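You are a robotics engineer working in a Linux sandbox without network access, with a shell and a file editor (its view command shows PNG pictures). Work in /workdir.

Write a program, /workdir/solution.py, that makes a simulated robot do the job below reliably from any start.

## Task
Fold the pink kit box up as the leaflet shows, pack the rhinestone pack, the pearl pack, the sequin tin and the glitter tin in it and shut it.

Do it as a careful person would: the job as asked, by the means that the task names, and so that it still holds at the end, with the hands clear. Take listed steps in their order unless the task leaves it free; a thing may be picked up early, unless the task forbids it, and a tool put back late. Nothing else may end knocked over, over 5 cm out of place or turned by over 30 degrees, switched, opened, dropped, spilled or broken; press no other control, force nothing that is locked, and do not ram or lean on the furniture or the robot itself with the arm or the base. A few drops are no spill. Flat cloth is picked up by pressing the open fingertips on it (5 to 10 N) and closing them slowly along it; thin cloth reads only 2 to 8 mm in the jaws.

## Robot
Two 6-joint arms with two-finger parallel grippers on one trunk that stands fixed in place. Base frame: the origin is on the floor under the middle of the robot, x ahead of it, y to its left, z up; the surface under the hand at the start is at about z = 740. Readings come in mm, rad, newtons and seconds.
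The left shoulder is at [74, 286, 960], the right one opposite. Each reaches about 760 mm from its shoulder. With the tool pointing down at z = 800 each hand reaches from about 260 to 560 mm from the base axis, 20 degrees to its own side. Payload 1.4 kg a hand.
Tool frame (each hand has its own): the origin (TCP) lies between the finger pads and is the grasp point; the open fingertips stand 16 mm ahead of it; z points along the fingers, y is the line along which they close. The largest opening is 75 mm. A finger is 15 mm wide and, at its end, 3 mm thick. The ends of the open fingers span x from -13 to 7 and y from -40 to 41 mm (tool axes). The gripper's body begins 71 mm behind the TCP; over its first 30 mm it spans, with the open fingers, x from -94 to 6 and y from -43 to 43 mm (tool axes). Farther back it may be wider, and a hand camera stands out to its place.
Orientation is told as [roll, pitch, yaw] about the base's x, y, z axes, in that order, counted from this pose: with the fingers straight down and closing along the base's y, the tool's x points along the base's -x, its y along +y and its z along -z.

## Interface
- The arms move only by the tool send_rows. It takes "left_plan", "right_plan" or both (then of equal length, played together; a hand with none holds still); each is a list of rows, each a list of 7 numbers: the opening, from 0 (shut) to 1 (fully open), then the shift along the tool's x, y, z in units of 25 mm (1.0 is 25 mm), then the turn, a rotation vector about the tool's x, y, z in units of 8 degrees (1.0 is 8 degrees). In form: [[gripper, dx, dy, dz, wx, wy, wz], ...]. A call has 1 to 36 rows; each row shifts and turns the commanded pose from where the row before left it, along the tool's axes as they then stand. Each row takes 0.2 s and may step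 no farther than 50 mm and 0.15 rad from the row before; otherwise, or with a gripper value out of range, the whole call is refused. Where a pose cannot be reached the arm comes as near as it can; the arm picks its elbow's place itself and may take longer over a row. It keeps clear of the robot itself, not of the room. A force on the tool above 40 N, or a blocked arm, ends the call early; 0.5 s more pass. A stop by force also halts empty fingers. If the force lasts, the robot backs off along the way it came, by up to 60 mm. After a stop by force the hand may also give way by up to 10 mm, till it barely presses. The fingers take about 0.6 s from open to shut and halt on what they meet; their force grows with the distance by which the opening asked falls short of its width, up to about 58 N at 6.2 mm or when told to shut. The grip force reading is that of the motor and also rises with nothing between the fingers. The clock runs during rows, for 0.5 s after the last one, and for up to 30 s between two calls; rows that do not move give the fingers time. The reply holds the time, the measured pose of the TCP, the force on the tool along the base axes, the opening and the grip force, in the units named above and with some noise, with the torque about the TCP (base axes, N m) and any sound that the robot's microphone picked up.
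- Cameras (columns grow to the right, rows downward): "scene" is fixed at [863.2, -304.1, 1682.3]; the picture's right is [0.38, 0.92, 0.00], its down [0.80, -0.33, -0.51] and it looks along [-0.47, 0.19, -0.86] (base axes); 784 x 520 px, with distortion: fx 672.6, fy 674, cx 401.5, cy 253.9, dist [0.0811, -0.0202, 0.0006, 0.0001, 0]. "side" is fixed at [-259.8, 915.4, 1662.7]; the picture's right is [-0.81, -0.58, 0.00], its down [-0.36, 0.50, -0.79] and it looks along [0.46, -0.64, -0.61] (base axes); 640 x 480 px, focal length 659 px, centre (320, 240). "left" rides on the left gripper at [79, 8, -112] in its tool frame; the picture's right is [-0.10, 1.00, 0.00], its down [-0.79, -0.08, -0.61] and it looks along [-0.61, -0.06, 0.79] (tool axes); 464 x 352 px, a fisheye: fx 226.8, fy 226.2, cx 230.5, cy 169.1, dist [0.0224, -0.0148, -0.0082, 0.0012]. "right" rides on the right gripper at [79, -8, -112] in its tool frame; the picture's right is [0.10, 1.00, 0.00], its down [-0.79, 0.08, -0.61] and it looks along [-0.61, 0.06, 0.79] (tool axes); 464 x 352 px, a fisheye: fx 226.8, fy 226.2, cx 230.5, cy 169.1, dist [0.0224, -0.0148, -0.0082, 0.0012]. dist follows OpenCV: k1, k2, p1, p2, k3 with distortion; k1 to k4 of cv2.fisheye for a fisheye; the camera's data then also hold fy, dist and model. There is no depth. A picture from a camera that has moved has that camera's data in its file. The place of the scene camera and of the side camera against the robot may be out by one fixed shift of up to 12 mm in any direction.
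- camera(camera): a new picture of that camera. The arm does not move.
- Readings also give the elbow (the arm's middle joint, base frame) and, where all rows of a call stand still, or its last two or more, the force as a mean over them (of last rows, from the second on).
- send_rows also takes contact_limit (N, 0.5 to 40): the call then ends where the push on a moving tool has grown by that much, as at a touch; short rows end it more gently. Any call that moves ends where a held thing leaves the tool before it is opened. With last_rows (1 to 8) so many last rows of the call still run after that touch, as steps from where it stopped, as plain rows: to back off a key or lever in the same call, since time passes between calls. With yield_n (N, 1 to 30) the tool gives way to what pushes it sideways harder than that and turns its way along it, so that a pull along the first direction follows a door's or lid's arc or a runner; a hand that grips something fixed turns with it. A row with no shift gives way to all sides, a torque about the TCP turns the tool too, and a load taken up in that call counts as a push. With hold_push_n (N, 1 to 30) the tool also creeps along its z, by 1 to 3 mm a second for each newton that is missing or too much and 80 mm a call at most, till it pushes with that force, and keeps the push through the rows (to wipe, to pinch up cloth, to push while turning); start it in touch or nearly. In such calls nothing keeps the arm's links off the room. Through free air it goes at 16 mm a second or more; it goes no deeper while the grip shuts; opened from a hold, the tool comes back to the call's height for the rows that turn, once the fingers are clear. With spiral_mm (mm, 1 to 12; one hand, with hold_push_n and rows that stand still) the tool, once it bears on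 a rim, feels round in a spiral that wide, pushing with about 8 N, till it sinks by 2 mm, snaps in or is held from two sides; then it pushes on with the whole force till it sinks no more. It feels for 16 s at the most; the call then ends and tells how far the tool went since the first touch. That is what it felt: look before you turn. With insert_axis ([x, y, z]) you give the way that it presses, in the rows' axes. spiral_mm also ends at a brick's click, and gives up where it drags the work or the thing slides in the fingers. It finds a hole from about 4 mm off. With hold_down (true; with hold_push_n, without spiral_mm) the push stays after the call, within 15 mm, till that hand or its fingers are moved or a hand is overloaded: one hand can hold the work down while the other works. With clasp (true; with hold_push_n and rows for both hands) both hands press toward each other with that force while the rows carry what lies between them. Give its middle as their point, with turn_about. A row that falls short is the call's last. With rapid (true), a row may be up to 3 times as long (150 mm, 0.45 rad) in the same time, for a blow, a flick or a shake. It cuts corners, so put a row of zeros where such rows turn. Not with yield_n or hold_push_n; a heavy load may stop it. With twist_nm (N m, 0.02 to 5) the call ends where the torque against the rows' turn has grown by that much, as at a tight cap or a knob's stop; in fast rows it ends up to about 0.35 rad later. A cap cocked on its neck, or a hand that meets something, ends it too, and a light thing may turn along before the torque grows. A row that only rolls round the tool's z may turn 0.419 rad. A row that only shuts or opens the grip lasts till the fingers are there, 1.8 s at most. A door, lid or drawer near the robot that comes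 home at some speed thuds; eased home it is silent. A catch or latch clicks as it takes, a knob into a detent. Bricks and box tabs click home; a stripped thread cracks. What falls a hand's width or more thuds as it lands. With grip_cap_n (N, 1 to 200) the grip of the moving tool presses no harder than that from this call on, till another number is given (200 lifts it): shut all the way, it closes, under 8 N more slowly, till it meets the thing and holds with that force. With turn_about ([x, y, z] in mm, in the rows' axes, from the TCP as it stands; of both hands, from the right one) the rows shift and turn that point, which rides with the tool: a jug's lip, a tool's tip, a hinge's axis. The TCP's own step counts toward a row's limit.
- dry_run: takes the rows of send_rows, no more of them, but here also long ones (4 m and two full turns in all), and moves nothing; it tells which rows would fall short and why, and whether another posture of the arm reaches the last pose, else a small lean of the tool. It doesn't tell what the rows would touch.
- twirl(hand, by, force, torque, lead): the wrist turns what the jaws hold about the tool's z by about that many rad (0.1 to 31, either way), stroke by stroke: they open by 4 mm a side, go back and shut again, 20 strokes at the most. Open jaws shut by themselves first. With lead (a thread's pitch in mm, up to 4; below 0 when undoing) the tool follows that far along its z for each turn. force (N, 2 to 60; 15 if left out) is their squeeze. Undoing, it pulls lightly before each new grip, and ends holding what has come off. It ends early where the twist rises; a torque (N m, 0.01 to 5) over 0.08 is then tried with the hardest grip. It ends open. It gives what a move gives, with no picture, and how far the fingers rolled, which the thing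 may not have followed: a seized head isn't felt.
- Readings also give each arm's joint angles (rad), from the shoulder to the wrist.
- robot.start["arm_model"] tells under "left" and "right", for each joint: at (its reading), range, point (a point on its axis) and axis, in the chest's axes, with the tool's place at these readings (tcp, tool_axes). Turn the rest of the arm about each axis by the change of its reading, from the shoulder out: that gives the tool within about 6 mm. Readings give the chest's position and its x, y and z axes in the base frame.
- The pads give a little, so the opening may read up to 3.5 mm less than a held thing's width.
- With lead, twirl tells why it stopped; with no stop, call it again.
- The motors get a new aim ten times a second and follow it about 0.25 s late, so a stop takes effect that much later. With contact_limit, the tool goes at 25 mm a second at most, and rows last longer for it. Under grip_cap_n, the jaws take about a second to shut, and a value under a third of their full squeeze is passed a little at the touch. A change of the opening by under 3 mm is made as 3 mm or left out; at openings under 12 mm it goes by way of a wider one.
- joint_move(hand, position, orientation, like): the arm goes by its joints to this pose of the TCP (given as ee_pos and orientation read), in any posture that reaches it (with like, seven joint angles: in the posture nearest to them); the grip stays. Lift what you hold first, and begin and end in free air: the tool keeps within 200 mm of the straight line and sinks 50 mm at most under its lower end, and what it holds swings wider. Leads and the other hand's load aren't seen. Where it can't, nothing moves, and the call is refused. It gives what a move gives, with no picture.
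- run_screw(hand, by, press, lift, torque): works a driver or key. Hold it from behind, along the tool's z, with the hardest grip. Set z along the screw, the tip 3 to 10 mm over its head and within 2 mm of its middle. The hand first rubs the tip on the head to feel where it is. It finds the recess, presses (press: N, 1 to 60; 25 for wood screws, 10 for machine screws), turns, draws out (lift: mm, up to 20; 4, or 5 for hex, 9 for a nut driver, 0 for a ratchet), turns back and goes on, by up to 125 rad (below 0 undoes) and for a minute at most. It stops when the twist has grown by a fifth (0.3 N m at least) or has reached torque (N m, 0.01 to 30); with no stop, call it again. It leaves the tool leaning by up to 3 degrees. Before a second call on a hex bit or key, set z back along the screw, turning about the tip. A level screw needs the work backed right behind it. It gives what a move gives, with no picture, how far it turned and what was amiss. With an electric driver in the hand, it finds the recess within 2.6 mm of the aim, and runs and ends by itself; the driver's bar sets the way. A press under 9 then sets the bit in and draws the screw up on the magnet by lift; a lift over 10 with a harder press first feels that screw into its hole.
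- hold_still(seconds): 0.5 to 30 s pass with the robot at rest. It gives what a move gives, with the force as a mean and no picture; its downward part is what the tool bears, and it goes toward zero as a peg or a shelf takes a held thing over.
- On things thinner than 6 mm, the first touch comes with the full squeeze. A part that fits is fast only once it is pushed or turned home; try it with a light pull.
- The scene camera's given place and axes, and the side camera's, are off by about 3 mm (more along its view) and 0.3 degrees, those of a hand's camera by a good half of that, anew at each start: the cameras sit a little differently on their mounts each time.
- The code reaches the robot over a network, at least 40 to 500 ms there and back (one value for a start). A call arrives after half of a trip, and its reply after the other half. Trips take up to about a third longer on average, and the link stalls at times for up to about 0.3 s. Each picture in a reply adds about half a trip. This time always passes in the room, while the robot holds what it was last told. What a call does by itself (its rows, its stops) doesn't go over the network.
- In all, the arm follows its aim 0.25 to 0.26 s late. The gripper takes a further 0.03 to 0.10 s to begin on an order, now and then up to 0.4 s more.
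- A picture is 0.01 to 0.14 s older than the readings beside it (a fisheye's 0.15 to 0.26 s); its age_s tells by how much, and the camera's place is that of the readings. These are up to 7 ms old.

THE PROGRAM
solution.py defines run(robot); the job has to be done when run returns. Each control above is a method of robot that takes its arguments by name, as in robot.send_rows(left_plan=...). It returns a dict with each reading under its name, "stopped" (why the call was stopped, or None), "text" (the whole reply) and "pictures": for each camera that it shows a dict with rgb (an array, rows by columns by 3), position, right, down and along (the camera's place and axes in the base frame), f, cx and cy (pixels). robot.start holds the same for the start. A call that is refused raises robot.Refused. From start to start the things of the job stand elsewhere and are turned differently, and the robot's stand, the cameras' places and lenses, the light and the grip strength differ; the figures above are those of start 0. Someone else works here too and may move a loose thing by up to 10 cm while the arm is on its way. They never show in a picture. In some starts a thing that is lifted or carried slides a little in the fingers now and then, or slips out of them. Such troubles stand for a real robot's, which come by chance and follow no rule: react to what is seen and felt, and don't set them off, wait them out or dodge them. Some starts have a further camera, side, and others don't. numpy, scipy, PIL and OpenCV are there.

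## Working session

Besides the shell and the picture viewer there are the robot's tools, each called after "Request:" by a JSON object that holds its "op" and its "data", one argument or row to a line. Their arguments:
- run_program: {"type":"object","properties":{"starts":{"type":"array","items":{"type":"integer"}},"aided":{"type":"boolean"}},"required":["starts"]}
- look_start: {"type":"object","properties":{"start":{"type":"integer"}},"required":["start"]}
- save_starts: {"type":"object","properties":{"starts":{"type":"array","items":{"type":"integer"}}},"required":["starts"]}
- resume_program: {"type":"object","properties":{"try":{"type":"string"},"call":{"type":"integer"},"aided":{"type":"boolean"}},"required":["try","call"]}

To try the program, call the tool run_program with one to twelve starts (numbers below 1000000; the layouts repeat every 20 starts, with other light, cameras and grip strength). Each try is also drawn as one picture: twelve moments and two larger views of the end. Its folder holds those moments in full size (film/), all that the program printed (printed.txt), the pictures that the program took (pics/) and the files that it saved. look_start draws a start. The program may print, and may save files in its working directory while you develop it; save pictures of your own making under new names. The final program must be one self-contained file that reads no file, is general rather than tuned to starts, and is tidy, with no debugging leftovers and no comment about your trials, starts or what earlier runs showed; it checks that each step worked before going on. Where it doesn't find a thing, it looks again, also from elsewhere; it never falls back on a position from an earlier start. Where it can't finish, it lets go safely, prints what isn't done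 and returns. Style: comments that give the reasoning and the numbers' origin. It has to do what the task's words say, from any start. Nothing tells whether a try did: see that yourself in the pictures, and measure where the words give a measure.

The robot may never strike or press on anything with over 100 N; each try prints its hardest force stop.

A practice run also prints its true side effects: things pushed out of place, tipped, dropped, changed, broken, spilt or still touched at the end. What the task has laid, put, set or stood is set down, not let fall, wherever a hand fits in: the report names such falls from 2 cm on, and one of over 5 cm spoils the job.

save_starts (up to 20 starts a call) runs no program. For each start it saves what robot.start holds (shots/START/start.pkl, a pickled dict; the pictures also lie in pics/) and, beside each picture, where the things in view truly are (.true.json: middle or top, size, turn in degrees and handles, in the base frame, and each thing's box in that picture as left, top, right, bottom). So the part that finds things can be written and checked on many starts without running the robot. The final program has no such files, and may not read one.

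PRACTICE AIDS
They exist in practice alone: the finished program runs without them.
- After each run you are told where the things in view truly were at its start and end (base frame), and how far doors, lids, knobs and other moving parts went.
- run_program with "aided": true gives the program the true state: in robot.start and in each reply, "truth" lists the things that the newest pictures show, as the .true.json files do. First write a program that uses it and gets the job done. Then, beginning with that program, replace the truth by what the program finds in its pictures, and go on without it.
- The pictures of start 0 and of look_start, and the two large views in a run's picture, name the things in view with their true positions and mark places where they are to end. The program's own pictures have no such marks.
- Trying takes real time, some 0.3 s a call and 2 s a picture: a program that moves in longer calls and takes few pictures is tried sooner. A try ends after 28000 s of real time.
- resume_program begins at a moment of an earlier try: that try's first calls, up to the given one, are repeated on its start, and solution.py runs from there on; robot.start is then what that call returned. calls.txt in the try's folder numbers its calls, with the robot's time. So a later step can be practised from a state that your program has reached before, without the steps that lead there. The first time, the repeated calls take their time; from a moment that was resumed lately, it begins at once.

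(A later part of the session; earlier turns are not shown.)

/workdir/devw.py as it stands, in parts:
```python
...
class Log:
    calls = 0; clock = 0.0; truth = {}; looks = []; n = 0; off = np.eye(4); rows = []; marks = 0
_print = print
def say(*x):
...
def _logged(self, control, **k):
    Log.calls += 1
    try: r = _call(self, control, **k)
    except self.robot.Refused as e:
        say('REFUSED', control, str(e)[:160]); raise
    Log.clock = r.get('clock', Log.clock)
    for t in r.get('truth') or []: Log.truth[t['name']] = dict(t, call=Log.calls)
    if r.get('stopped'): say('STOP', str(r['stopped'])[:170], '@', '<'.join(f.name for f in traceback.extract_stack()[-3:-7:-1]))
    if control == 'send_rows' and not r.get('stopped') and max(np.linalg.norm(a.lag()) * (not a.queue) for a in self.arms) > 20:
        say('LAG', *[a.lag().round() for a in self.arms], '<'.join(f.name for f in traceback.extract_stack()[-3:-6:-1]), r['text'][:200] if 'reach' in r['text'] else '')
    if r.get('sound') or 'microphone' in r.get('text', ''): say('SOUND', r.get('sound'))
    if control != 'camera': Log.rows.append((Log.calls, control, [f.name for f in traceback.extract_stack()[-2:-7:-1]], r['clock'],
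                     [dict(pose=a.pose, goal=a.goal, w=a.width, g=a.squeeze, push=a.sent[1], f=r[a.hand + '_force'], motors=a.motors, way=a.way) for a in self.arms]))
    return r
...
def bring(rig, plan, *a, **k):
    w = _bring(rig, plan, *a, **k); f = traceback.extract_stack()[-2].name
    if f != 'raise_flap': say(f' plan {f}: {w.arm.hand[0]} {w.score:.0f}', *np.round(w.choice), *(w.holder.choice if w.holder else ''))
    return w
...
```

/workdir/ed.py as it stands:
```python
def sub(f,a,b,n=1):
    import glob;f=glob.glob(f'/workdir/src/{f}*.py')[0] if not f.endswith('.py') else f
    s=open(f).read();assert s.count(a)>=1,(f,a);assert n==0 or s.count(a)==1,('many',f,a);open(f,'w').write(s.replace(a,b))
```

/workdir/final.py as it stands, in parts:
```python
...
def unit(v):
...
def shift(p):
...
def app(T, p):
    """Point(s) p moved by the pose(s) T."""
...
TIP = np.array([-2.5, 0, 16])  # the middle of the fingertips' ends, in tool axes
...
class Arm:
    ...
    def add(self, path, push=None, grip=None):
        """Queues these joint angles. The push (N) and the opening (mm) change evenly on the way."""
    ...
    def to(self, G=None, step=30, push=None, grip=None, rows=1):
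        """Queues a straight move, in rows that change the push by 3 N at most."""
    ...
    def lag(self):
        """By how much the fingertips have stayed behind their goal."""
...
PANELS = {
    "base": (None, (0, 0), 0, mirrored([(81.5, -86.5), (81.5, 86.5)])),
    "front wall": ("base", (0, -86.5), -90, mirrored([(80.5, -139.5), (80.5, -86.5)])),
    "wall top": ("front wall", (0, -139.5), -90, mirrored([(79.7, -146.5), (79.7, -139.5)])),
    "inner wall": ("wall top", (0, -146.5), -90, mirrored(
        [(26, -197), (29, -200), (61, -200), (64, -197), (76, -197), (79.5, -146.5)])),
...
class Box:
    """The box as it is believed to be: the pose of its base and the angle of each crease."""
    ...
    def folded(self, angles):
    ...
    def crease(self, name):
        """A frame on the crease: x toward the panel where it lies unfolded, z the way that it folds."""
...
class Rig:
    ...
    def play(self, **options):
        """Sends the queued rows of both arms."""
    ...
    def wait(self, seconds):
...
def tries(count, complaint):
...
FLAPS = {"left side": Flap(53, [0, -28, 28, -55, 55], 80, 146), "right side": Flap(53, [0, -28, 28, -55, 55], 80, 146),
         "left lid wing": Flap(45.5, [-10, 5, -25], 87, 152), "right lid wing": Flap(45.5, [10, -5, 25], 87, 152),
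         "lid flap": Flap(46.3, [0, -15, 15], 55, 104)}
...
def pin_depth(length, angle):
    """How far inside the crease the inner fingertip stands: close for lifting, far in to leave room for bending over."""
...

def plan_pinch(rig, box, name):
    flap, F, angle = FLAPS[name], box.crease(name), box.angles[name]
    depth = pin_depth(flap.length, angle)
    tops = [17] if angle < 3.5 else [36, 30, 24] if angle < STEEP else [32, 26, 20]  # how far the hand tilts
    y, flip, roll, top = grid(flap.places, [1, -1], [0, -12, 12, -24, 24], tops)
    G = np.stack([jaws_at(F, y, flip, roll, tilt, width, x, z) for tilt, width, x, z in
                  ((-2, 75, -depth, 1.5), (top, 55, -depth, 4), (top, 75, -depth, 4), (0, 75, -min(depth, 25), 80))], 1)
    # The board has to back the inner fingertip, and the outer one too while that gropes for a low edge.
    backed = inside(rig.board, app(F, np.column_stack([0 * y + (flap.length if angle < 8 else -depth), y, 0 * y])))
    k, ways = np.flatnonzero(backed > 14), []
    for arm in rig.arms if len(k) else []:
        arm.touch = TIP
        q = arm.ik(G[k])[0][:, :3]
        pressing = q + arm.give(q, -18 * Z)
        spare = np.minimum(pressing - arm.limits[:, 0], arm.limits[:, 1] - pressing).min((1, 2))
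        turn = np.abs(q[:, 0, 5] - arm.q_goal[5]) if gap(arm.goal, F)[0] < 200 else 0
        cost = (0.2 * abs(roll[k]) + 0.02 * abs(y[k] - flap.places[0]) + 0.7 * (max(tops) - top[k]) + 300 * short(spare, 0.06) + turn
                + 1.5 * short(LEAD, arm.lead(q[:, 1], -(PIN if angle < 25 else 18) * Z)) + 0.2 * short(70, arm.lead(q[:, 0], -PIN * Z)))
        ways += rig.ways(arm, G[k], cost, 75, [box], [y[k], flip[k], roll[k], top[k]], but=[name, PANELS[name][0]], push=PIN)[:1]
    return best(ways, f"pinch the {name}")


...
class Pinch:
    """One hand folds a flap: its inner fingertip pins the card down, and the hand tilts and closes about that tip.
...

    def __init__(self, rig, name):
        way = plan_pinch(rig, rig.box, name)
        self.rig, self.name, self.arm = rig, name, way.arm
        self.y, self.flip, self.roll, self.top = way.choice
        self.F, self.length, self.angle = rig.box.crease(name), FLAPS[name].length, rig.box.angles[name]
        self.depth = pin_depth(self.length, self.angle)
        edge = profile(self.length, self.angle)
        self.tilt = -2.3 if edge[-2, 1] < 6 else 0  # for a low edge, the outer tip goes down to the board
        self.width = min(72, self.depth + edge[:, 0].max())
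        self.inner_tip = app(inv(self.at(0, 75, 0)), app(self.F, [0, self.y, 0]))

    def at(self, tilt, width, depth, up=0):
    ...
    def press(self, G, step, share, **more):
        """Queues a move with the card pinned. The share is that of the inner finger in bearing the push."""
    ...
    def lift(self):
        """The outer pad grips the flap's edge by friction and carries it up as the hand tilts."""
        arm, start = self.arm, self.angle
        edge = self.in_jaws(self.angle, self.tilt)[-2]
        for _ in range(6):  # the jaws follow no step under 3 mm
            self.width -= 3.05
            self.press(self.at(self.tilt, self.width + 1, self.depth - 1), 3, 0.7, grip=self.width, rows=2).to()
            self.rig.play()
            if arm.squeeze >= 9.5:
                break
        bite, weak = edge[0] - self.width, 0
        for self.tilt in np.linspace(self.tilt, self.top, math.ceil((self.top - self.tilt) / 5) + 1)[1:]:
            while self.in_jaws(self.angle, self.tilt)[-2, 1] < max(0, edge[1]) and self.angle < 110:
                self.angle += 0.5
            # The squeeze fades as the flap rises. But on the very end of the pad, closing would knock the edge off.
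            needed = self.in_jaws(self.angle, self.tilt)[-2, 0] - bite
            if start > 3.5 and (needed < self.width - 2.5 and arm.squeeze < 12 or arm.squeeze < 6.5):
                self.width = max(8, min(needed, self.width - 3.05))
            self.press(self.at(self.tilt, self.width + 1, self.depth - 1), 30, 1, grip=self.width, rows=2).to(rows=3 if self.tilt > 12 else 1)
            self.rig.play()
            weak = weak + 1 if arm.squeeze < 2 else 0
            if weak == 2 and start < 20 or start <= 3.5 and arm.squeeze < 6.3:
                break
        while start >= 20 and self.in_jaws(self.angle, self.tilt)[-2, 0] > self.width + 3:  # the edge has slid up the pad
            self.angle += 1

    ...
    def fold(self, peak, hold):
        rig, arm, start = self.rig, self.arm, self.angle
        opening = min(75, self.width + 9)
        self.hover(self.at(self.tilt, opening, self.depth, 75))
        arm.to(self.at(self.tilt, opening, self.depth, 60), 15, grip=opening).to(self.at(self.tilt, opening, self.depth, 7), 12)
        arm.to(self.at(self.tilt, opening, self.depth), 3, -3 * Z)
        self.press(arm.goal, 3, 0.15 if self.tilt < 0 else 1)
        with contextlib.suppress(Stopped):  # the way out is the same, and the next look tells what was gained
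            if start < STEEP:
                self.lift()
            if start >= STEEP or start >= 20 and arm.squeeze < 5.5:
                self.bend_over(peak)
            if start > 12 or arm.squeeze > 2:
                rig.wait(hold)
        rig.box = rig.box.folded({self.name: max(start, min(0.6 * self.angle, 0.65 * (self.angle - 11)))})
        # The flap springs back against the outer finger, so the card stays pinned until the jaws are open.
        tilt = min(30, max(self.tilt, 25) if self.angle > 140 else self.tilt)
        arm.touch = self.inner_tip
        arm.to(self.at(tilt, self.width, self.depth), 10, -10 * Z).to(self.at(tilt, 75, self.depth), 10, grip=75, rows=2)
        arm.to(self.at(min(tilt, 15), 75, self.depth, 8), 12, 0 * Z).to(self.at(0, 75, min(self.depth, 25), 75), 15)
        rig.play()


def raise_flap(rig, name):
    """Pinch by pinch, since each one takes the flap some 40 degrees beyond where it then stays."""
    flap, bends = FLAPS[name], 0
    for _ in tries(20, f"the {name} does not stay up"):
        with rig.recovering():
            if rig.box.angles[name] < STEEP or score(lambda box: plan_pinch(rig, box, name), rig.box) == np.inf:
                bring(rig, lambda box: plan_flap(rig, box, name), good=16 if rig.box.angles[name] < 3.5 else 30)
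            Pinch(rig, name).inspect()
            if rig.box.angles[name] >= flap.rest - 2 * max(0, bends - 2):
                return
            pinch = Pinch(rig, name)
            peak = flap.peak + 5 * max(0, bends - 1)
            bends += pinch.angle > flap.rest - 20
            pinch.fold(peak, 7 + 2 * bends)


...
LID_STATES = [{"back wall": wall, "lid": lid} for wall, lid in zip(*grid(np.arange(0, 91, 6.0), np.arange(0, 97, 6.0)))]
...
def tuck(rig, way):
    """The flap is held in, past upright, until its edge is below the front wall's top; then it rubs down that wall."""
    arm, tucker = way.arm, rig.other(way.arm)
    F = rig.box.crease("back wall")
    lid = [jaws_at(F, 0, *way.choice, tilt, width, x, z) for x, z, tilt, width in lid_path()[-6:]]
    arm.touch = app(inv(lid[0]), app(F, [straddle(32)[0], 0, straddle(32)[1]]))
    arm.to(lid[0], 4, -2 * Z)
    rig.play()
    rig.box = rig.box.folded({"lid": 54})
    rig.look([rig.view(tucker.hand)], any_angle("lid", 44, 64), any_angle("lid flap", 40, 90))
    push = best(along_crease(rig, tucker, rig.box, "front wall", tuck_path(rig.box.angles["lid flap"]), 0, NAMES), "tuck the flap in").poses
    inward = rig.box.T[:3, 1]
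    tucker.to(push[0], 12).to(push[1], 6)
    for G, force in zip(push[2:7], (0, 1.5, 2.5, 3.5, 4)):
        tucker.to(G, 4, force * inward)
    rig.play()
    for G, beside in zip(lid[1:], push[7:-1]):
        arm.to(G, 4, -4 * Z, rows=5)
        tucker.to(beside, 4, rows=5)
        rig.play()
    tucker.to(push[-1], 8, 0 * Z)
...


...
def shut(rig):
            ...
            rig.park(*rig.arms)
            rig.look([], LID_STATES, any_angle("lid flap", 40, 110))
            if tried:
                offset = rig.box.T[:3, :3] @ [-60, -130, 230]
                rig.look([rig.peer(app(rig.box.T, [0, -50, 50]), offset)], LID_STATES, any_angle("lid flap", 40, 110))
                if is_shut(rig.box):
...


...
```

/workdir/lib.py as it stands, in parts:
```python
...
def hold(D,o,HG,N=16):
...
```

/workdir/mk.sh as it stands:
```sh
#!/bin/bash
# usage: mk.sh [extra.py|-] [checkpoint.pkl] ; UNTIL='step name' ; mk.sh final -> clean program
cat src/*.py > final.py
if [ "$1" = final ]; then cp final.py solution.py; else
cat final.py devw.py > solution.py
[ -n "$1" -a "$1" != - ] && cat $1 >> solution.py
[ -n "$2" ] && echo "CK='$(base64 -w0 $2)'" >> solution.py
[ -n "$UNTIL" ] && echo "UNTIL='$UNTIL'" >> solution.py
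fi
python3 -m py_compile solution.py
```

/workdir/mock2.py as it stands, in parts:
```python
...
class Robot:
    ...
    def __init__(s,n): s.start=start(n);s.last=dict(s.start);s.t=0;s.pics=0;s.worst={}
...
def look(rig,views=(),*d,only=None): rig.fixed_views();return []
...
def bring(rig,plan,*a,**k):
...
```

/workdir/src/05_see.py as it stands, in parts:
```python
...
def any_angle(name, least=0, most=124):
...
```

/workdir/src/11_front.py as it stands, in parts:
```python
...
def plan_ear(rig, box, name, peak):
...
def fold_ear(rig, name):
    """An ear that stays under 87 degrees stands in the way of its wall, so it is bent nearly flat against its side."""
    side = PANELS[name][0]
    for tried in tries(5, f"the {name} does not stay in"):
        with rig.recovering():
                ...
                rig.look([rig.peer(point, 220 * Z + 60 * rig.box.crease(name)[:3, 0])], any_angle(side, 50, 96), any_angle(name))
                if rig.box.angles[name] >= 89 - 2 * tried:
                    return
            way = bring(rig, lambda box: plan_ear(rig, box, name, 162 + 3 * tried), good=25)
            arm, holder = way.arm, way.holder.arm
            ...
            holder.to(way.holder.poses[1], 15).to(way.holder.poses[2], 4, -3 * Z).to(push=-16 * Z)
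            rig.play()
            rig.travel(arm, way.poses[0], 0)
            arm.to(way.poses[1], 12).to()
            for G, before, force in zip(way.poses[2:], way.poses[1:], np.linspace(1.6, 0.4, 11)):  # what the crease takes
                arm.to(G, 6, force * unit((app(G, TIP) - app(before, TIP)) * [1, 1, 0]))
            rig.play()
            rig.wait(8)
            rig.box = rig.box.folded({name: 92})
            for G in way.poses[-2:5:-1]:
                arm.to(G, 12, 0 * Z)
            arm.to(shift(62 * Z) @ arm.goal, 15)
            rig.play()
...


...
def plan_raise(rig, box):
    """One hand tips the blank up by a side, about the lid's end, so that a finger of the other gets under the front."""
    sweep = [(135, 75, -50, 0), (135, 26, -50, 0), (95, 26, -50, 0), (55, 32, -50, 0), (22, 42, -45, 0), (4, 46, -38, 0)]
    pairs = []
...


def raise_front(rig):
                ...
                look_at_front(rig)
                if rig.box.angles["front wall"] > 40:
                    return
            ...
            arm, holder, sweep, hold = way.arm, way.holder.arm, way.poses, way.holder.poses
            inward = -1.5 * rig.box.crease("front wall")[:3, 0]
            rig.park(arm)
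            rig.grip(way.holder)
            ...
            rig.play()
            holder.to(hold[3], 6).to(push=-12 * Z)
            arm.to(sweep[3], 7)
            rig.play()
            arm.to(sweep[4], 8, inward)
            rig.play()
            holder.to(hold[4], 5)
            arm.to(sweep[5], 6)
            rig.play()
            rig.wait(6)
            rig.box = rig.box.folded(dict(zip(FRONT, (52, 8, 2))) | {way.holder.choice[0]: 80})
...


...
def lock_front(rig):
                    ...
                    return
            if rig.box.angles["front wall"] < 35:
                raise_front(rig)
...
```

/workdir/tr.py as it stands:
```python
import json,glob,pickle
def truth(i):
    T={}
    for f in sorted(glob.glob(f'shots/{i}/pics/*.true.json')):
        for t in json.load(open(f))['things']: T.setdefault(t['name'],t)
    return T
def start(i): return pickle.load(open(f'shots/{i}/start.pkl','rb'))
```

```bash
cd /workdir && python3 - <<'E'
from ed import sub
# --- pinch: landing by position, careful mode
sub('10','''def plan_pinch(rig, box, name):
    flap, F, angle = FLAPS[name], box.crease(name), box.angles[name]
    depth = pin_depth(flap.length, angle)
    tops = [17] if angle < 3.5 else''','''def plan_pinch(rig, box, name, gently=False):
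    flap, F, angle = FLAPS[name], box.crease(name), box.angles[name]
    depth = pin_depth(flap.length, angle)
    tops = [17] if gently or angle < 3.5 else''')
sub('10','''    def __init__(self, rig, name):
        way = plan_pinch(rig, rig.box, name)
        self.rig, self.name, self.arm = rig, name, way.arm
''','''    def __init__(self, rig, name, slips=0):
        # A low edge sits on the very end of the pad. If it has slipped off, it is lifted less far and from lower down.
        self.gently = rig.box.angles[name] < 3.5 or rig.box.angles[name] < 12 and slips % 3 > 0
        way = plan_pinch(rig, rig.box, name, self.gently)
        self.rig, self.name, self.arm = rig, name, way.arm
        self.last_tilt = way.choice[3] - 5 * (self.gently and slips % 3 == 2)
''')
sub('10','''        self.tilt = -2.3 if edge[-2, 1] < 6 else 0  # for a low edge, the outer tip goes down to the board
''','''        self.tilt = -2.3 - 0.6 * min(slips, 3) if edge[-2, 1] < 6 else 0  # the outer tip goes down to the board
''')
sub('10','''        for self.tilt in np.linspace(self.tilt, self.top, math.ceil((self.top - self.tilt) / 5) + 1)[1:]:''',
'''        for self.tilt in np.linspace(self.tilt, self.last_tilt, math.ceil((self.last_tilt - self.tilt) / 5) + 1)[1:]:''')
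sub('10','''            # The squeeze fades as the flap rises. But on the very end of the pad, closing would knock the edge off.
''','''            # The squeeze fades as the flap rises, but closing would knock a low edge off the pad.
''')
sub('10','if start > 3.5 and (needed <','if not self.gently and (needed <')
sub('10','or start <= 3.5 and arm.squeeze < 6.3:','or self.gently and arm.squeeze < 6.3:')
sub('10','''        arm.to(self.at(self.tilt, opening, self.depth), 3, -3 * Z)
        self.press(arm.goal, 3, 0.15 if self.tilt < 0 else 1)
''','''        arm.to(self.at(self.tilt, opening, self.depth, -5), 3).to(rows=2)  # a push that meets nothing would swing the wrist
        self.press(self.at(self.tilt, opening, self.depth), 3, 0.15 if self.tilt < 0 else 1)
''')
sub('10','''    flap, bends = FLAPS[name], 0
    for _ in tries(20, f"the {name} does not stay up"):''','''    flap, bends, slips, before = FLAPS[name], 0, 0, -9
    for _ in tries(30, f"the {name} does not stay up"):''')
sub('10','''            pinch = Pinch(rig, name)
''','''            slips, before = slips + 1 if rig.box.angles[name] < before + 2.5 else 0, rig.box.angles[name]
            pinch = Pinch(rig, name, slips)
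''')
# --- drag: closed loop
sub('09','''    rig.play()
    rig.box = Box(T, rig.box.angles)
''','''    rig.play()
    way.arm.to(shift(-way.arm.lag() * [1, 1, 0]) @ way.arm.goal, 4)  # friction has held it back
    rig.play()
    way.arm.q_goal = way.arm.q
    rig.box = Box(T, rig.box.angles)
''')
# --- ears
sub('11','for tried in tries(5, f"the {name} does not stay in"):','for tried in tries(7, f"the {name} does not stay in"):')
sub('11','''                if rig.box.angles[name] >= 89 - 2 * tried:
                    return
            way = bring(rig, lambda box: plan_ear(rig, box, name, 162 + 3 * tried), good=25)''','''                if rig.box.angles[name] >= 89 - 2 * bends:
                    return
            way = bring(rig, lambda box: plan_ear(rig, box, name, 162 + 3 * bends), good=32)''')
sub('11','''    side = PANELS[name][0]
    for tried''','''    side, bends = PANELS[name][0], 0
    for tried''')
sub('11','''            for G, before, force in zip(way.poses[2:], way.poses[1:], np.linspace(1.6, 0.4, 11)):  # what the crease takes
                arm.to(G, 6, force * unit((app(G, TIP) - app(before, TIP)) * [1, 1, 0]))
            rig.play()
            rig.wait(8)
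            rig.box = rig.box.folded({name: 92})
            for G in way.poses[-2:5:-1]:
                arm.to(G, 12, 0 * Z)
''','''            for i, force in enumerate(np.linspace(1.6, 0.4, 11), 2):  # what the crease takes
                arm.to(way.poses[i], 6, force * unit((app(way.poses[i], TIP) - app(way.poses[i - 1], TIP)) * [1, 1, 0]))
                if i == 6:
                    rig.play()
                    if np.linalg.norm(arm.lag()) > 20:  # it has caught on the floor; from a fresh start it gets by
                        break
            else:
                rig.play()
                rig.wait(8)
                rig.box, bends = rig.box.folded({name: 92}), bends + 1
            for G in way.poses[i - 1:min(5, i - 4):-1]:
                arm.to(G, 12, 0 * Z)
''')
# --- front wall
sub('11','(22, 42, -45, 0), (4, 46, -38, 0)]','(22, 42, -45, 0), (-4, 46, -38, 0)]')
sub('11','''                if rig.box.angles["front wall"] > 40:''','''                if rig.box.angles["front wall"] > 44 - 4 * tried:''')
sub('11','''            inward = -1.5 * rig.box.crease("front wall")[:3, 0]
''','''            inward = rig.box.T[:3, 1]
''')
sub('11','''            holder.to(hold[3], 6).to(push=-12 * Z)
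            arm.to(sweep[3], 7)
            rig.play()
            arm.to(sweep[4], 8, inward)
            rig.play()
            holder.to(hold[4], 5)
            arm.to(sweep[5], 6)
            rig.play()
''','''            holder.to(hold[3], 6).to(push=-14 * Z - 1.5 * inward)
            rig.play()
            arm.to(sweep[3], 7, 1.5 * inward).to(sweep[4], 8, 2.5 * inward)
            rig.play()
            holder.to(hold[4], 5)
            arm.to(shift(np.clip(holder.lag() @ inward, 0, 15) * inward) @ sweep[5], 6)  # the blank gives way a little
            rig.play()
''')
sub('11','''            if rig.box.angles["front wall"] < 35:''','''            if rig.box.angles["front wall"] < 28:''')
sub('13','''            rig.look([], LID_STATES, any_angle("lid flap", 40, 110))
''','''            rig.look([], LID_STATES)
''')
sub('13','''offset)], LID_STATES, any_angle("lid flap", 40, 110))''','''offset)], LID_STATES)''')
sub('devw.py',"*np.round(w.choice), *(","*[c if isinstance(c, str) else round(c) for c in w.choice], *(")
sub('devw.py',"    if r.get('sound') or 'microphone' in r.get('text', ''): say('SOUND', r.get('sound'))\n",
"""    for key in r:
        if key not in Log.keys and not key.startswith(('left_', 'right_')): Log.keys.add(key); say('KEY', key, str(r[key])[:100])
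    for line in r.get('text', '').split(chr(10)):
        if any(w in line.lower() for w in ('sound', 'heard', 'click', 'thud', 'microph')): say('SOUND', line[:150])
""")
sub('devw.py',"marks = 0","marks = 0; keys = {'clock', 'stopped', 'text', 'pictures', 'truth', 'chest position', 'chest axes'}")
E
./mk.sh && timeout 500 python3 mock2.py 3
```

```text
3 [1419s 185p cpu 72] l0 l3 l0 l0 drag(388,209,0) l0 l0 l0 l0 | fold_:l13/1 drag(358,208,0) fold_:l27/16 drag(388,209,0) fold_:r9/3 drag(373,208,0) fold_:r28/14 | raise:r0 | lock_:r11 | l0 l0 l0 l0 | l3 l4 l1 l0 | drag(361,88,0) l2 l10 l4 l2 | pack:r1 | pack:r3 | pack:l1 | pack:r10 | drag(406,74,0) shut:l9 
```

Request:
{"op": "run_program", "data": {
  "starts": [24,33,31,26],
  "aided": true
}}

```text
start 24: the program ran to its end; ended at 2588 s after 1073 calls; force stops 0; side effects: none; picture: runs/050_start24/film.png
truly, at the start (base frame, mm): pink kit box middle [312.0, 225.0, 750.0], turned 45.0 degrees; rhinestone pack middle [590.0, 157.0, 758.0], turned -46.0 degrees; pink kit box inside top [311.0, 226.0, 752.0], turned 45.0 degrees; pearl pack middle [670.0, 80.0, 758.0], turned -162.0 degrees; sequin tin middle [559.0, -159.0, 756.0], turned 76.0 degrees; glitter tin middle [682.0, -35.0, 756.0], turned -134.0 degrees; teal project board middle [311.0, 226.0, 744.0], turned -45.0 degrees; pink kit box right side middle [389.0, 302.0, 750.0], turned to -0.0 degrees (shut 90.0, open 0.0); pink kit box back wall middle [232.0, 305.0, 750.0], turned to -0.0 degrees (shut 90.0, open 0.0); pink kit box front wall middle [392.0, 145.0, 750.0], turned to -0.0 degrees (shut 90.0, open 0.0); pink kit box left side middle [236.0, 149.0, 750.0], turned to -0.0 degrees (shut 90.0, open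 0.0); pink kit box right back ear middle [309.0, 381.0, 750.0], turned to 0.0 degrees (shut 90.0, open 0.0); pink kit box right front ear middle [468.0, 222.0, 750.0], turned to -0.0 degrees (shut 90.0, open 0.0); pink kit box wall top middle [414.0, 124.0, 750.0], turned to -0.0 degrees (shut 90.0, open 0.0); pink kit box left back ear middle [156.0, 228.0, 750.0], turned to 0.0 degrees (shut 90.0, open 0.0); pink kit box left front ear middle [316.0, 69.0, 750.0], turned to -0.0 degrees (shut 90.0, open 0.0)
truly, at the end (base frame, mm): pink kit box middle [399.0, 52.0, 750.0], turned 39.0 degrees; rhinestone pack middle [400.0, 97.0, 761.0], turned -141.0 degrees; pink kit box inside top [398.0, 53.0, 752.0], turned 39.0 degrees; pearl pack middle [352.0, 50.0, 761.0], turned -143.0 degrees; sequin tin middle [389.0, 10.0, 761.0], turned 71.0 degrees; glitter tin middle [665.0, -97.0, 749.0], turned -139.0 degrees; pink kit box right lid wing middle [318.0, 275.0, 771.0], turned to 92.2 degrees (shut 90.0, open 0.0); pink kit box lid flap middle [203.0, 297.0, 769.0], turned to 58.3 degrees (shut 90.0, open 0.0); teal project board middle [311.0, 225.0, 744.0], turned -45.0 degrees; pink kit box lid middle [261.0, 224.0, 751.0], turned to -0.0 degrees (shut 90.0, open 0.0); kit box leaflet middle [606.0, 459.0, 873.0], turned -56.0 degrees; pink kit box left lid wing middle [198.0, 179.0, 771.0], turned to 88.1 degrees (shut 90.0, open 0.0); pink kit box right back ear middle [388.0, 150.0, 778.0], turned to 88.8 degrees (shut 90.0, open 0.0); pink kit box back wall middle [328.0, 140.0, 751.0], turned to 0.0 degrees (shut 90.0, open 0.0); pink kit box left front ear middle [409.0, -46.0, 778.0], turned to 89.9 degrees (shut 90.0, open 0.0); pink kit box left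 back ear middle [306.0, 83.0, 778.0], turned to 91.6 degrees (shut 90.0, open 0.0)
truly, parts that move: pink kit box right side turns from 90 (shut) to 0 (open) degrees: -0 at the start, -0 to 140.5 on the way, 88.6 at the end; pink kit box back wall turns from 90 (shut) to 0 (open) degrees: -0 at the start, -1.4 to 1.3 on the way, 0 at the end; pink kit box front wall turns from 90 (shut) to 0 (open) degrees: -0 at the start, -0.1 to 91.1 on the way, 89.6 at the end; pink kit box left side turns from 90 (shut) to 0 (open) degrees: -0 at the start, -0 to 137.5 on the way, 88.5 at the end; pink kit box right back ear turns from 90 (shut) to 0 (open) degrees: 0 at the start, -12.2 to 151.2 on the way, 88.8 at the end; pink kit box right front ear turns from 90 (shut) to 0 (open) degrees: -0 at the start, -12.2 to 155.1 on the way, 89.6 at the end; pink kit box wall top turns from 90 (shut) to 0 (open) degrees: -0 at the start, -0.6 to 96.7 on the way, 78.5 at the end; pink kit box left back ear turns from 90 (shut) to 0 (open) degrees: 0 at the start, -5.9 to 163.6 on the way, 91.6 at the end
[1071 2579s] GAVE UP the glitter tin is not packed

start 33: the program ran to its end; ended at 1580 s after 682 calls; force stops 1, the hardest at 40 N; side effects: none; picture: runs/050_start33/film.png
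truly, at the start (base frame, mm): pink kit box middle [482.0, 85.0, 750.0], turned -1.0 degrees; rhinestone pack middle [495.0, -371.0, 754.0], turned 96.0 degrees; pink kit box inside top [482.0, 87.0, 752.0], turned -1.0 degrees; pearl pack middle [601.0, -332.0, 758.0], turned -74.0 degrees; sequin tin middle [356.0, -104.0, 758.0], turned -71.0 degrees; glitter tin middle [622.0, -206.0, 758.0], turned 113.0 degrees; pink kit box left side middle [374.0, 87.0, 750.0], turned to -0.0 degrees (shut 90.0, open 0.0); pink kit box left front ear middle [372.0, -25.0, 750.0], turned to -0.0 degrees (shut 90.0, open 0.0); pink kit box left back ear middle [376.0, 200.0, 750.0], turned to 0.0 degrees (shut 90.0, open 0.0); teal project board middle [482.0, 87.0, 744.0], turned -91.0 degrees; pink kit box front wall middle [480.0, -28.0, 750.0], turned to -0.0 degrees (shut 90.0, open 0.0); pink kit box wall top middle [479.0, -58.0, 750.0], turned to -0.0 degrees (shut 90.0, open 0.0); pink kit box inner wall middle [478.0, -87.0, 750.0], turned to 0.0 degrees (shut 90.0, open 0.0); pink kit box back wall middle [484.0, 198.0, 750.0], turned to -0.0 degrees (shut 90.0, open 0.0); pink kit box left lid wing middle [389.0, 312.0, 750.0], turned to 0.0 degrees (shut 90.0, open 0.0); pink kit box right side middle [590.0, 83.0, 750.0], turned to -0.0 degrees (shut 90.0, open 0.0)
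truly, at the end (base frame, mm): pink kit box middle [367.0, 154.0, 750.0], turned 11.0 degrees; rhinestone pack middle [495.0, -371.0, 754.0], turned 96.0 degrees; pink kit box inside top [367.0, 156.0, 752.0], turned 11.0 degrees; pearl pack middle [601.0, -332.0, 758.0], turned -74.0 degrees; sequin tin middle [356.0, -104.0, 758.0], turned -71.0 degrees; glitter tin middle [622.0, -206.0, 758.0], turned 113.0 degrees; pink kit box lid flap middle [304.0, 473.0, 750.0], turned to 0.0 degrees (shut 90.0, open 0.0); pink kit box lid middle [324.0, 371.0, 751.0], turned to -0.1 degrees (shut 90.0, open 0.0); pink kit box left lid wing middle [227.0, 356.0, 751.0], turned to 0.0 degrees (shut 90.0, open 0.0); pink kit box right lid wing middle [419.0, 394.0, 751.0], turned to 0.5 degrees (shut 90.0, open 0.0); pink kit box back wall middle [345.0, 265.0, 751.0], turned to 0.0 degrees (shut 90.0, open 0.0); pink kit box left back ear middle [295.0, 224.0, 781.0], turned to 91.7 degrees (shut 90.0, open 0.0); pink kit box right back ear middle [404.0, 247.0, 780.0], turned to 88.8 degrees (shut 90.0, open 0.0); pink kit box left side middle [283.0, 138.0, 777.0], turned to 80.8 degrees (shut 90.0, open 0.0); pink kit box right side middle [449.0, 171.0, 777.0], turned to 84.4 degrees (shut 90.0, open 0.0); pink kit box left front ear middle [327.0, 61.0, 781.0], turned to 89.5 degrees (shut 90.0, open 0.0)
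truly, parts that move: pink kit box left side turns from 90 (shut) to 0 (open) degrees: -0 at the start, -0 to 135.6 on the way, 80.8 at the end; pink kit box left front ear turns from 90 (shut) to 0 (open) degrees: -0 at the start, -2.4 to 159.7 on the way, 89.5 at the end; pink kit box left back ear turns from 90 (shut) to 0 (open) degrees: 0 at the start, -2.4 to 155.9 on the way, 91.7 at the end; pink kit box front wall turns from 90 (shut) to 0 (open) degrees: -0 at the start, -0.2 to 91.2 on the way, 13.6 at the end; pink kit box wall top turns from 90 (shut) to 0 (open) degrees: -0 at the start, -0.3 to 60.4 on the way, 28.9 at the end; pink kit box inner wall turns from 90 (shut) to 0 (open) degrees: 0 at the start, 0 to 122.5 on the way, 62.1 at the end; pink kit box back wall turns from 90 (shut) to 0 (open) degrees: -0 at the start, -0.5 to 2.1 on the way, 0 at the end; pink kit box left lid wing turns from 90 (shut) to 0 (open) degrees: 0 at the start, 0 to 0.1 on the way, 0 at the end
[677 1568s] GAVE UP the front wall does not lock

start 31: the program ran to its end; ended at 1922 s after 783 calls; force stops 0; side effects: none; picture: runs/050_start31/film.png
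truly, at the start (base frame, mm): pink kit box middle [324.0, 164.0, 750.0], turned 0.0 degrees; rhinestone pack middle [209.0, -123.0, 758.0], turned 90.0 degrees; pink kit box inside top [324.0, 165.0, 752.0], turned 0.0 degrees; pearl pack middle [244.0, -227.0, 758.0], turned 128.0 degrees; sequin tin middle [465.0, -60.0, 758.0], turned 7.0 degrees; glitter tin middle [196.0, -34.0, 758.0], turned -149.0 degrees; pink kit box front wall middle [323.0, 50.0, 750.0], turned to -0.0 degrees (shut 90.0, open 0.0); teal project board middle [324.0, 165.0, 744.0], turned -90.0 degrees; pink kit box wall top middle [323.0, 20.0, 750.0], turned to -0.0 degrees (shut 90.0, open 0.0); pink kit box left side middle [216.0, 164.0, 750.0], turned to -0.0 degrees (shut 90.0, open 0.0); pink kit box right side middle [432.0, 163.0, 750.0], turned to -0.0 degrees (shut 90.0, open 0.0); pink kit box left front ear middle [215.0, 52.0, 750.0], turned to -0.0 degrees (shut 90.0, open 0.0); pink kit box inner wall middle [323.0, -9.0, 750.0], turned to -0.0 degrees (shut 90.0, open 0.0); pink kit box right front ear middle [431.0, 50.0, 750.0], turned to -0.0 degrees (shut 90.0, open 0.0); pink kit box back wall middle [325.0, 277.0, 750.0], turned to -0.0 degrees (shut 90.0, open 0.0); pink kit box left back ear middle [217.0, 277.0, 750.0], turned to 0.0 degrees (shut 90.0, open 0.0)
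truly, at the end (base frame, mm): pink kit box middle [342.0, 68.0, 750.0], turned -4.0 degrees; rhinestone pack middle [209.0, -123.0, 758.0], turned 90.0 degrees; pink kit box inside top [342.0, 70.0, 752.0], turned -4.0 degrees; pearl pack middle [244.0, -227.0, 758.0], turned 128.0 degrees; sequin tin middle [538.0, -65.0, 749.0], turned 38.0 degrees; glitter tin middle [196.0, -34.0, 758.0], turned -149.0 degrees; pink kit box lid flap middle [363.0, 392.0, 751.0], turned to 0.1 degrees (shut 90.0, open 0.0); pink kit box left lid wing middle [259.0, 299.0, 751.0], turned to 0.3 degrees (shut 90.0, open 0.0); pink kit box lid middle [357.0, 289.0, 751.0], turned to -0.1 degrees (shut 90.0, open 0.0); pink kit box right lid wing middle [454.0, 286.0, 751.0], turned to 0.3 degrees (shut 90.0, open 0.0); pink kit box back wall middle [349.0, 181.0, 751.0], turned to 0.1 degrees (shut 90.0, open 0.0); pink kit box left back ear middle [288.0, 153.0, 783.0], turned to 92.9 degrees (shut 90.0, open 0.0); teal project board middle [324.0, 165.0, 744.0], turned -90.0 degrees; pink kit box inner wall middle [332.0, -77.0, 793.0], turned to 44.0 degrees (shut 90.0, open 0.0); pink kit box right back ear middle [403.0, 145.0, 780.0], turned to 93.9 degrees (shut 90.0, open 0.0); pink kit box wall top middle [333.0, -73.0, 765.0], turned to 27.7 degrees (shut 90.0, open 0.0)
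truly, parts that move: pink kit box front wall turns from 90 (shut) to 0 (open) degrees: -0 at the start, -0.2 to 90.9 on the way, 13.2 at the end; pink kit box wall top turns from 90 (shut) to 0 (open) degrees: -0 at the start, -0.5 to 96.5 on the way, 27.7 at the end; pink kit box left side turns from 90 (shut) to 0 (open) degrees: -0 at the start, -0 to 139.1 on the way, 75.7 at the end; pink kit box right side turns from 90 (shut) to 0 (open) degrees: -0 at the start, -0 to 139.3 on the way, 83.1 at the end; pink kit box left front ear turns from 90 (shut) to 0 (open) degrees: -0 at the start, -9.3 to 160.6 on the way, 95.1 at the end; pink kit box inner wall turns from 90 (shut) to 0 (open) degrees: -0 at the start, -0 to 111.2 on the way, 44 at the end; pink kit box right front ear turns from 90 (shut) to 0 (open) degrees: -0 at the start, -9.6 to 160.3 on the way, 95.4 at the end; pink kit box back wall turns from 90 (shut) to 0 (open) degrees: -0 at the start, -1.2 to 1.7 on the way, 0.1 at the end
[779 1912s] GAVE UP the front wall does not lock

start 26: the program ran to its end; ended at 2498 s after 875 calls; force stops 0; side effects: none; picture: runs/050_start26/film.png
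truly, at the start (base frame, mm): pink kit box middle [440.0, 167.0, 750.0], turned 1.0 degrees; rhinestone pack middle [596.0, -144.0, 758.0], turned 93.0 degrees; pink kit box inside top [439.0, 169.0, 752.0], turned 1.0 degrees; pearl pack middle [475.0, -93.0, 758.0], turned -92.0 degrees; sequin tin middle [582.0, -37.0, 758.0], turned -108.0 degrees; glitter tin middle [300.0, -36.0, 758.0], turned -17.0 degrees; pink kit box left side middle [331.0, 166.0, 750.0], turned to -0.0 degrees (shut 90.0, open 0.0); pink kit box left front ear middle [333.0, 53.0, 750.0], turned to -0.0 degrees (shut 90.0, open 0.0); pink kit box left back ear middle [330.0, 279.0, 750.0], turned to 0.0 degrees (shut 90.0, open 0.0); teal project board middle [439.0, 169.0, 744.0], turned -89.0 degrees; pink kit box front wall middle [441.0, 54.0, 750.0], turned to -0.0 degrees (shut 90.0, open 0.0); pink kit box wall top middle [441.0, 24.0, 750.0], turned to -0.0 degrees (shut 90.0, open 0.0); pink kit box back wall middle [438.0, 280.0, 750.0], turned to -0.0 degrees (shut 90.0, open 0.0); pink kit box inner wall middle [441.0, -6.0, 750.0], turned to -0.0 degrees (shut 90.0, open 0.0); pink kit box right side middle [548.0, 168.0, 750.0], turned to -0.0 degrees (shut 90.0, open 0.0); pink kit box left lid wing middle [340.0, 391.0, 750.0], turned to 0.0 degrees (shut 90.0, open 0.0)
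truly, at the end (base frame, mm): pink kit box middle [411.0, 128.0, 750.0], turned 11.0 degrees; rhinestone pack middle [596.0, -144.0, 758.0], turned 93.0 degrees; pink kit box inside top [410.0, 129.0, 752.0], turned 11.0 degrees; pearl pack middle [475.0, -93.0, 758.0], turned -92.0 degrees; sequin tin middle [582.0, -37.0, 758.0], turned -108.0 degrees; glitter tin middle [300.0, -36.0, 758.0], turned -17.0 degrees; pink kit box lid flap middle [350.0, 447.0, 751.0], turned to 0.2 degrees (shut 90.0, open 0.0); pink kit box left lid wing middle [273.0, 330.0, 751.0], turned to 0.2 degrees (shut 90.0, open 0.0); pink kit box lid middle [370.0, 345.0, 750.0], turned to -0.0 degrees (shut 90.0, open 0.0); pink kit box right lid wing middle [465.0, 367.0, 751.0], turned to 0.1 degrees (shut 90.0, open 0.0); pink kit box back wall middle [390.0, 239.0, 750.0], turned to 0.0 degrees (shut 90.0, open 0.0); pink kit box left back ear middle [341.0, 194.0, 780.0], turned to 100.2 degrees (shut 90.0, open 0.0); pink kit box right back ear middle [451.0, 217.0, 780.0], turned to 96.7 degrees (shut 90.0, open 0.0); pink kit box left side middle [328.0, 112.0, 777.0], turned to 83.7 degrees (shut 90.0, open 0.0); teal project board middle [440.0, 168.0, 744.0], turned -89.0 degrees; pink kit box right side middle [494.0, 144.0, 777.0], turned to 82.9 degrees (shut 90.0, open 0.0)
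truly, parts that move: pink kit box left side turns from 90 (shut) to 0 (open) degrees: -0 at the start, -0 to 139.8 on the way, 83.7 at the end; pink kit box left front ear turns from 90 (shut) to 0 (open) degrees: -0 at the start, -10.6 to 156 on the way, 92.8 at the end; pink kit box left back ear turns from 90 (shut) to 0 (open) degrees: 0 at the start, -10.6 to 169.1 on the way, 100.2 at the end; pink kit box front wall turns from 90 (shut) to 0 (open) degrees: -0 at the start, -0.3 to 90.9 on the way, 12.4 at the end; pink kit box wall top turns from 90 (shut) to 0 (open) degrees: -0 at the start, -0.4 to 96.2 on the way, 37.6 at the end; pink kit box back wall turns from 90 (shut) to 0 (open) degrees: -0 at the start, -6.2 to 1.5 on the way, 0 at the end; pink kit box inner wall turns from 90 (shut) to 0 (open) degrees: -0 at the start, -0 to 111.6 on the way, 64.1 at the end; pink kit box right side turns from 90 (shut) to 0 (open) degrees: -0 at the start, -0 to 138.5 on the way, 82.9 at the end
[871 2488s] GAVE UP the front wall does not lock
```

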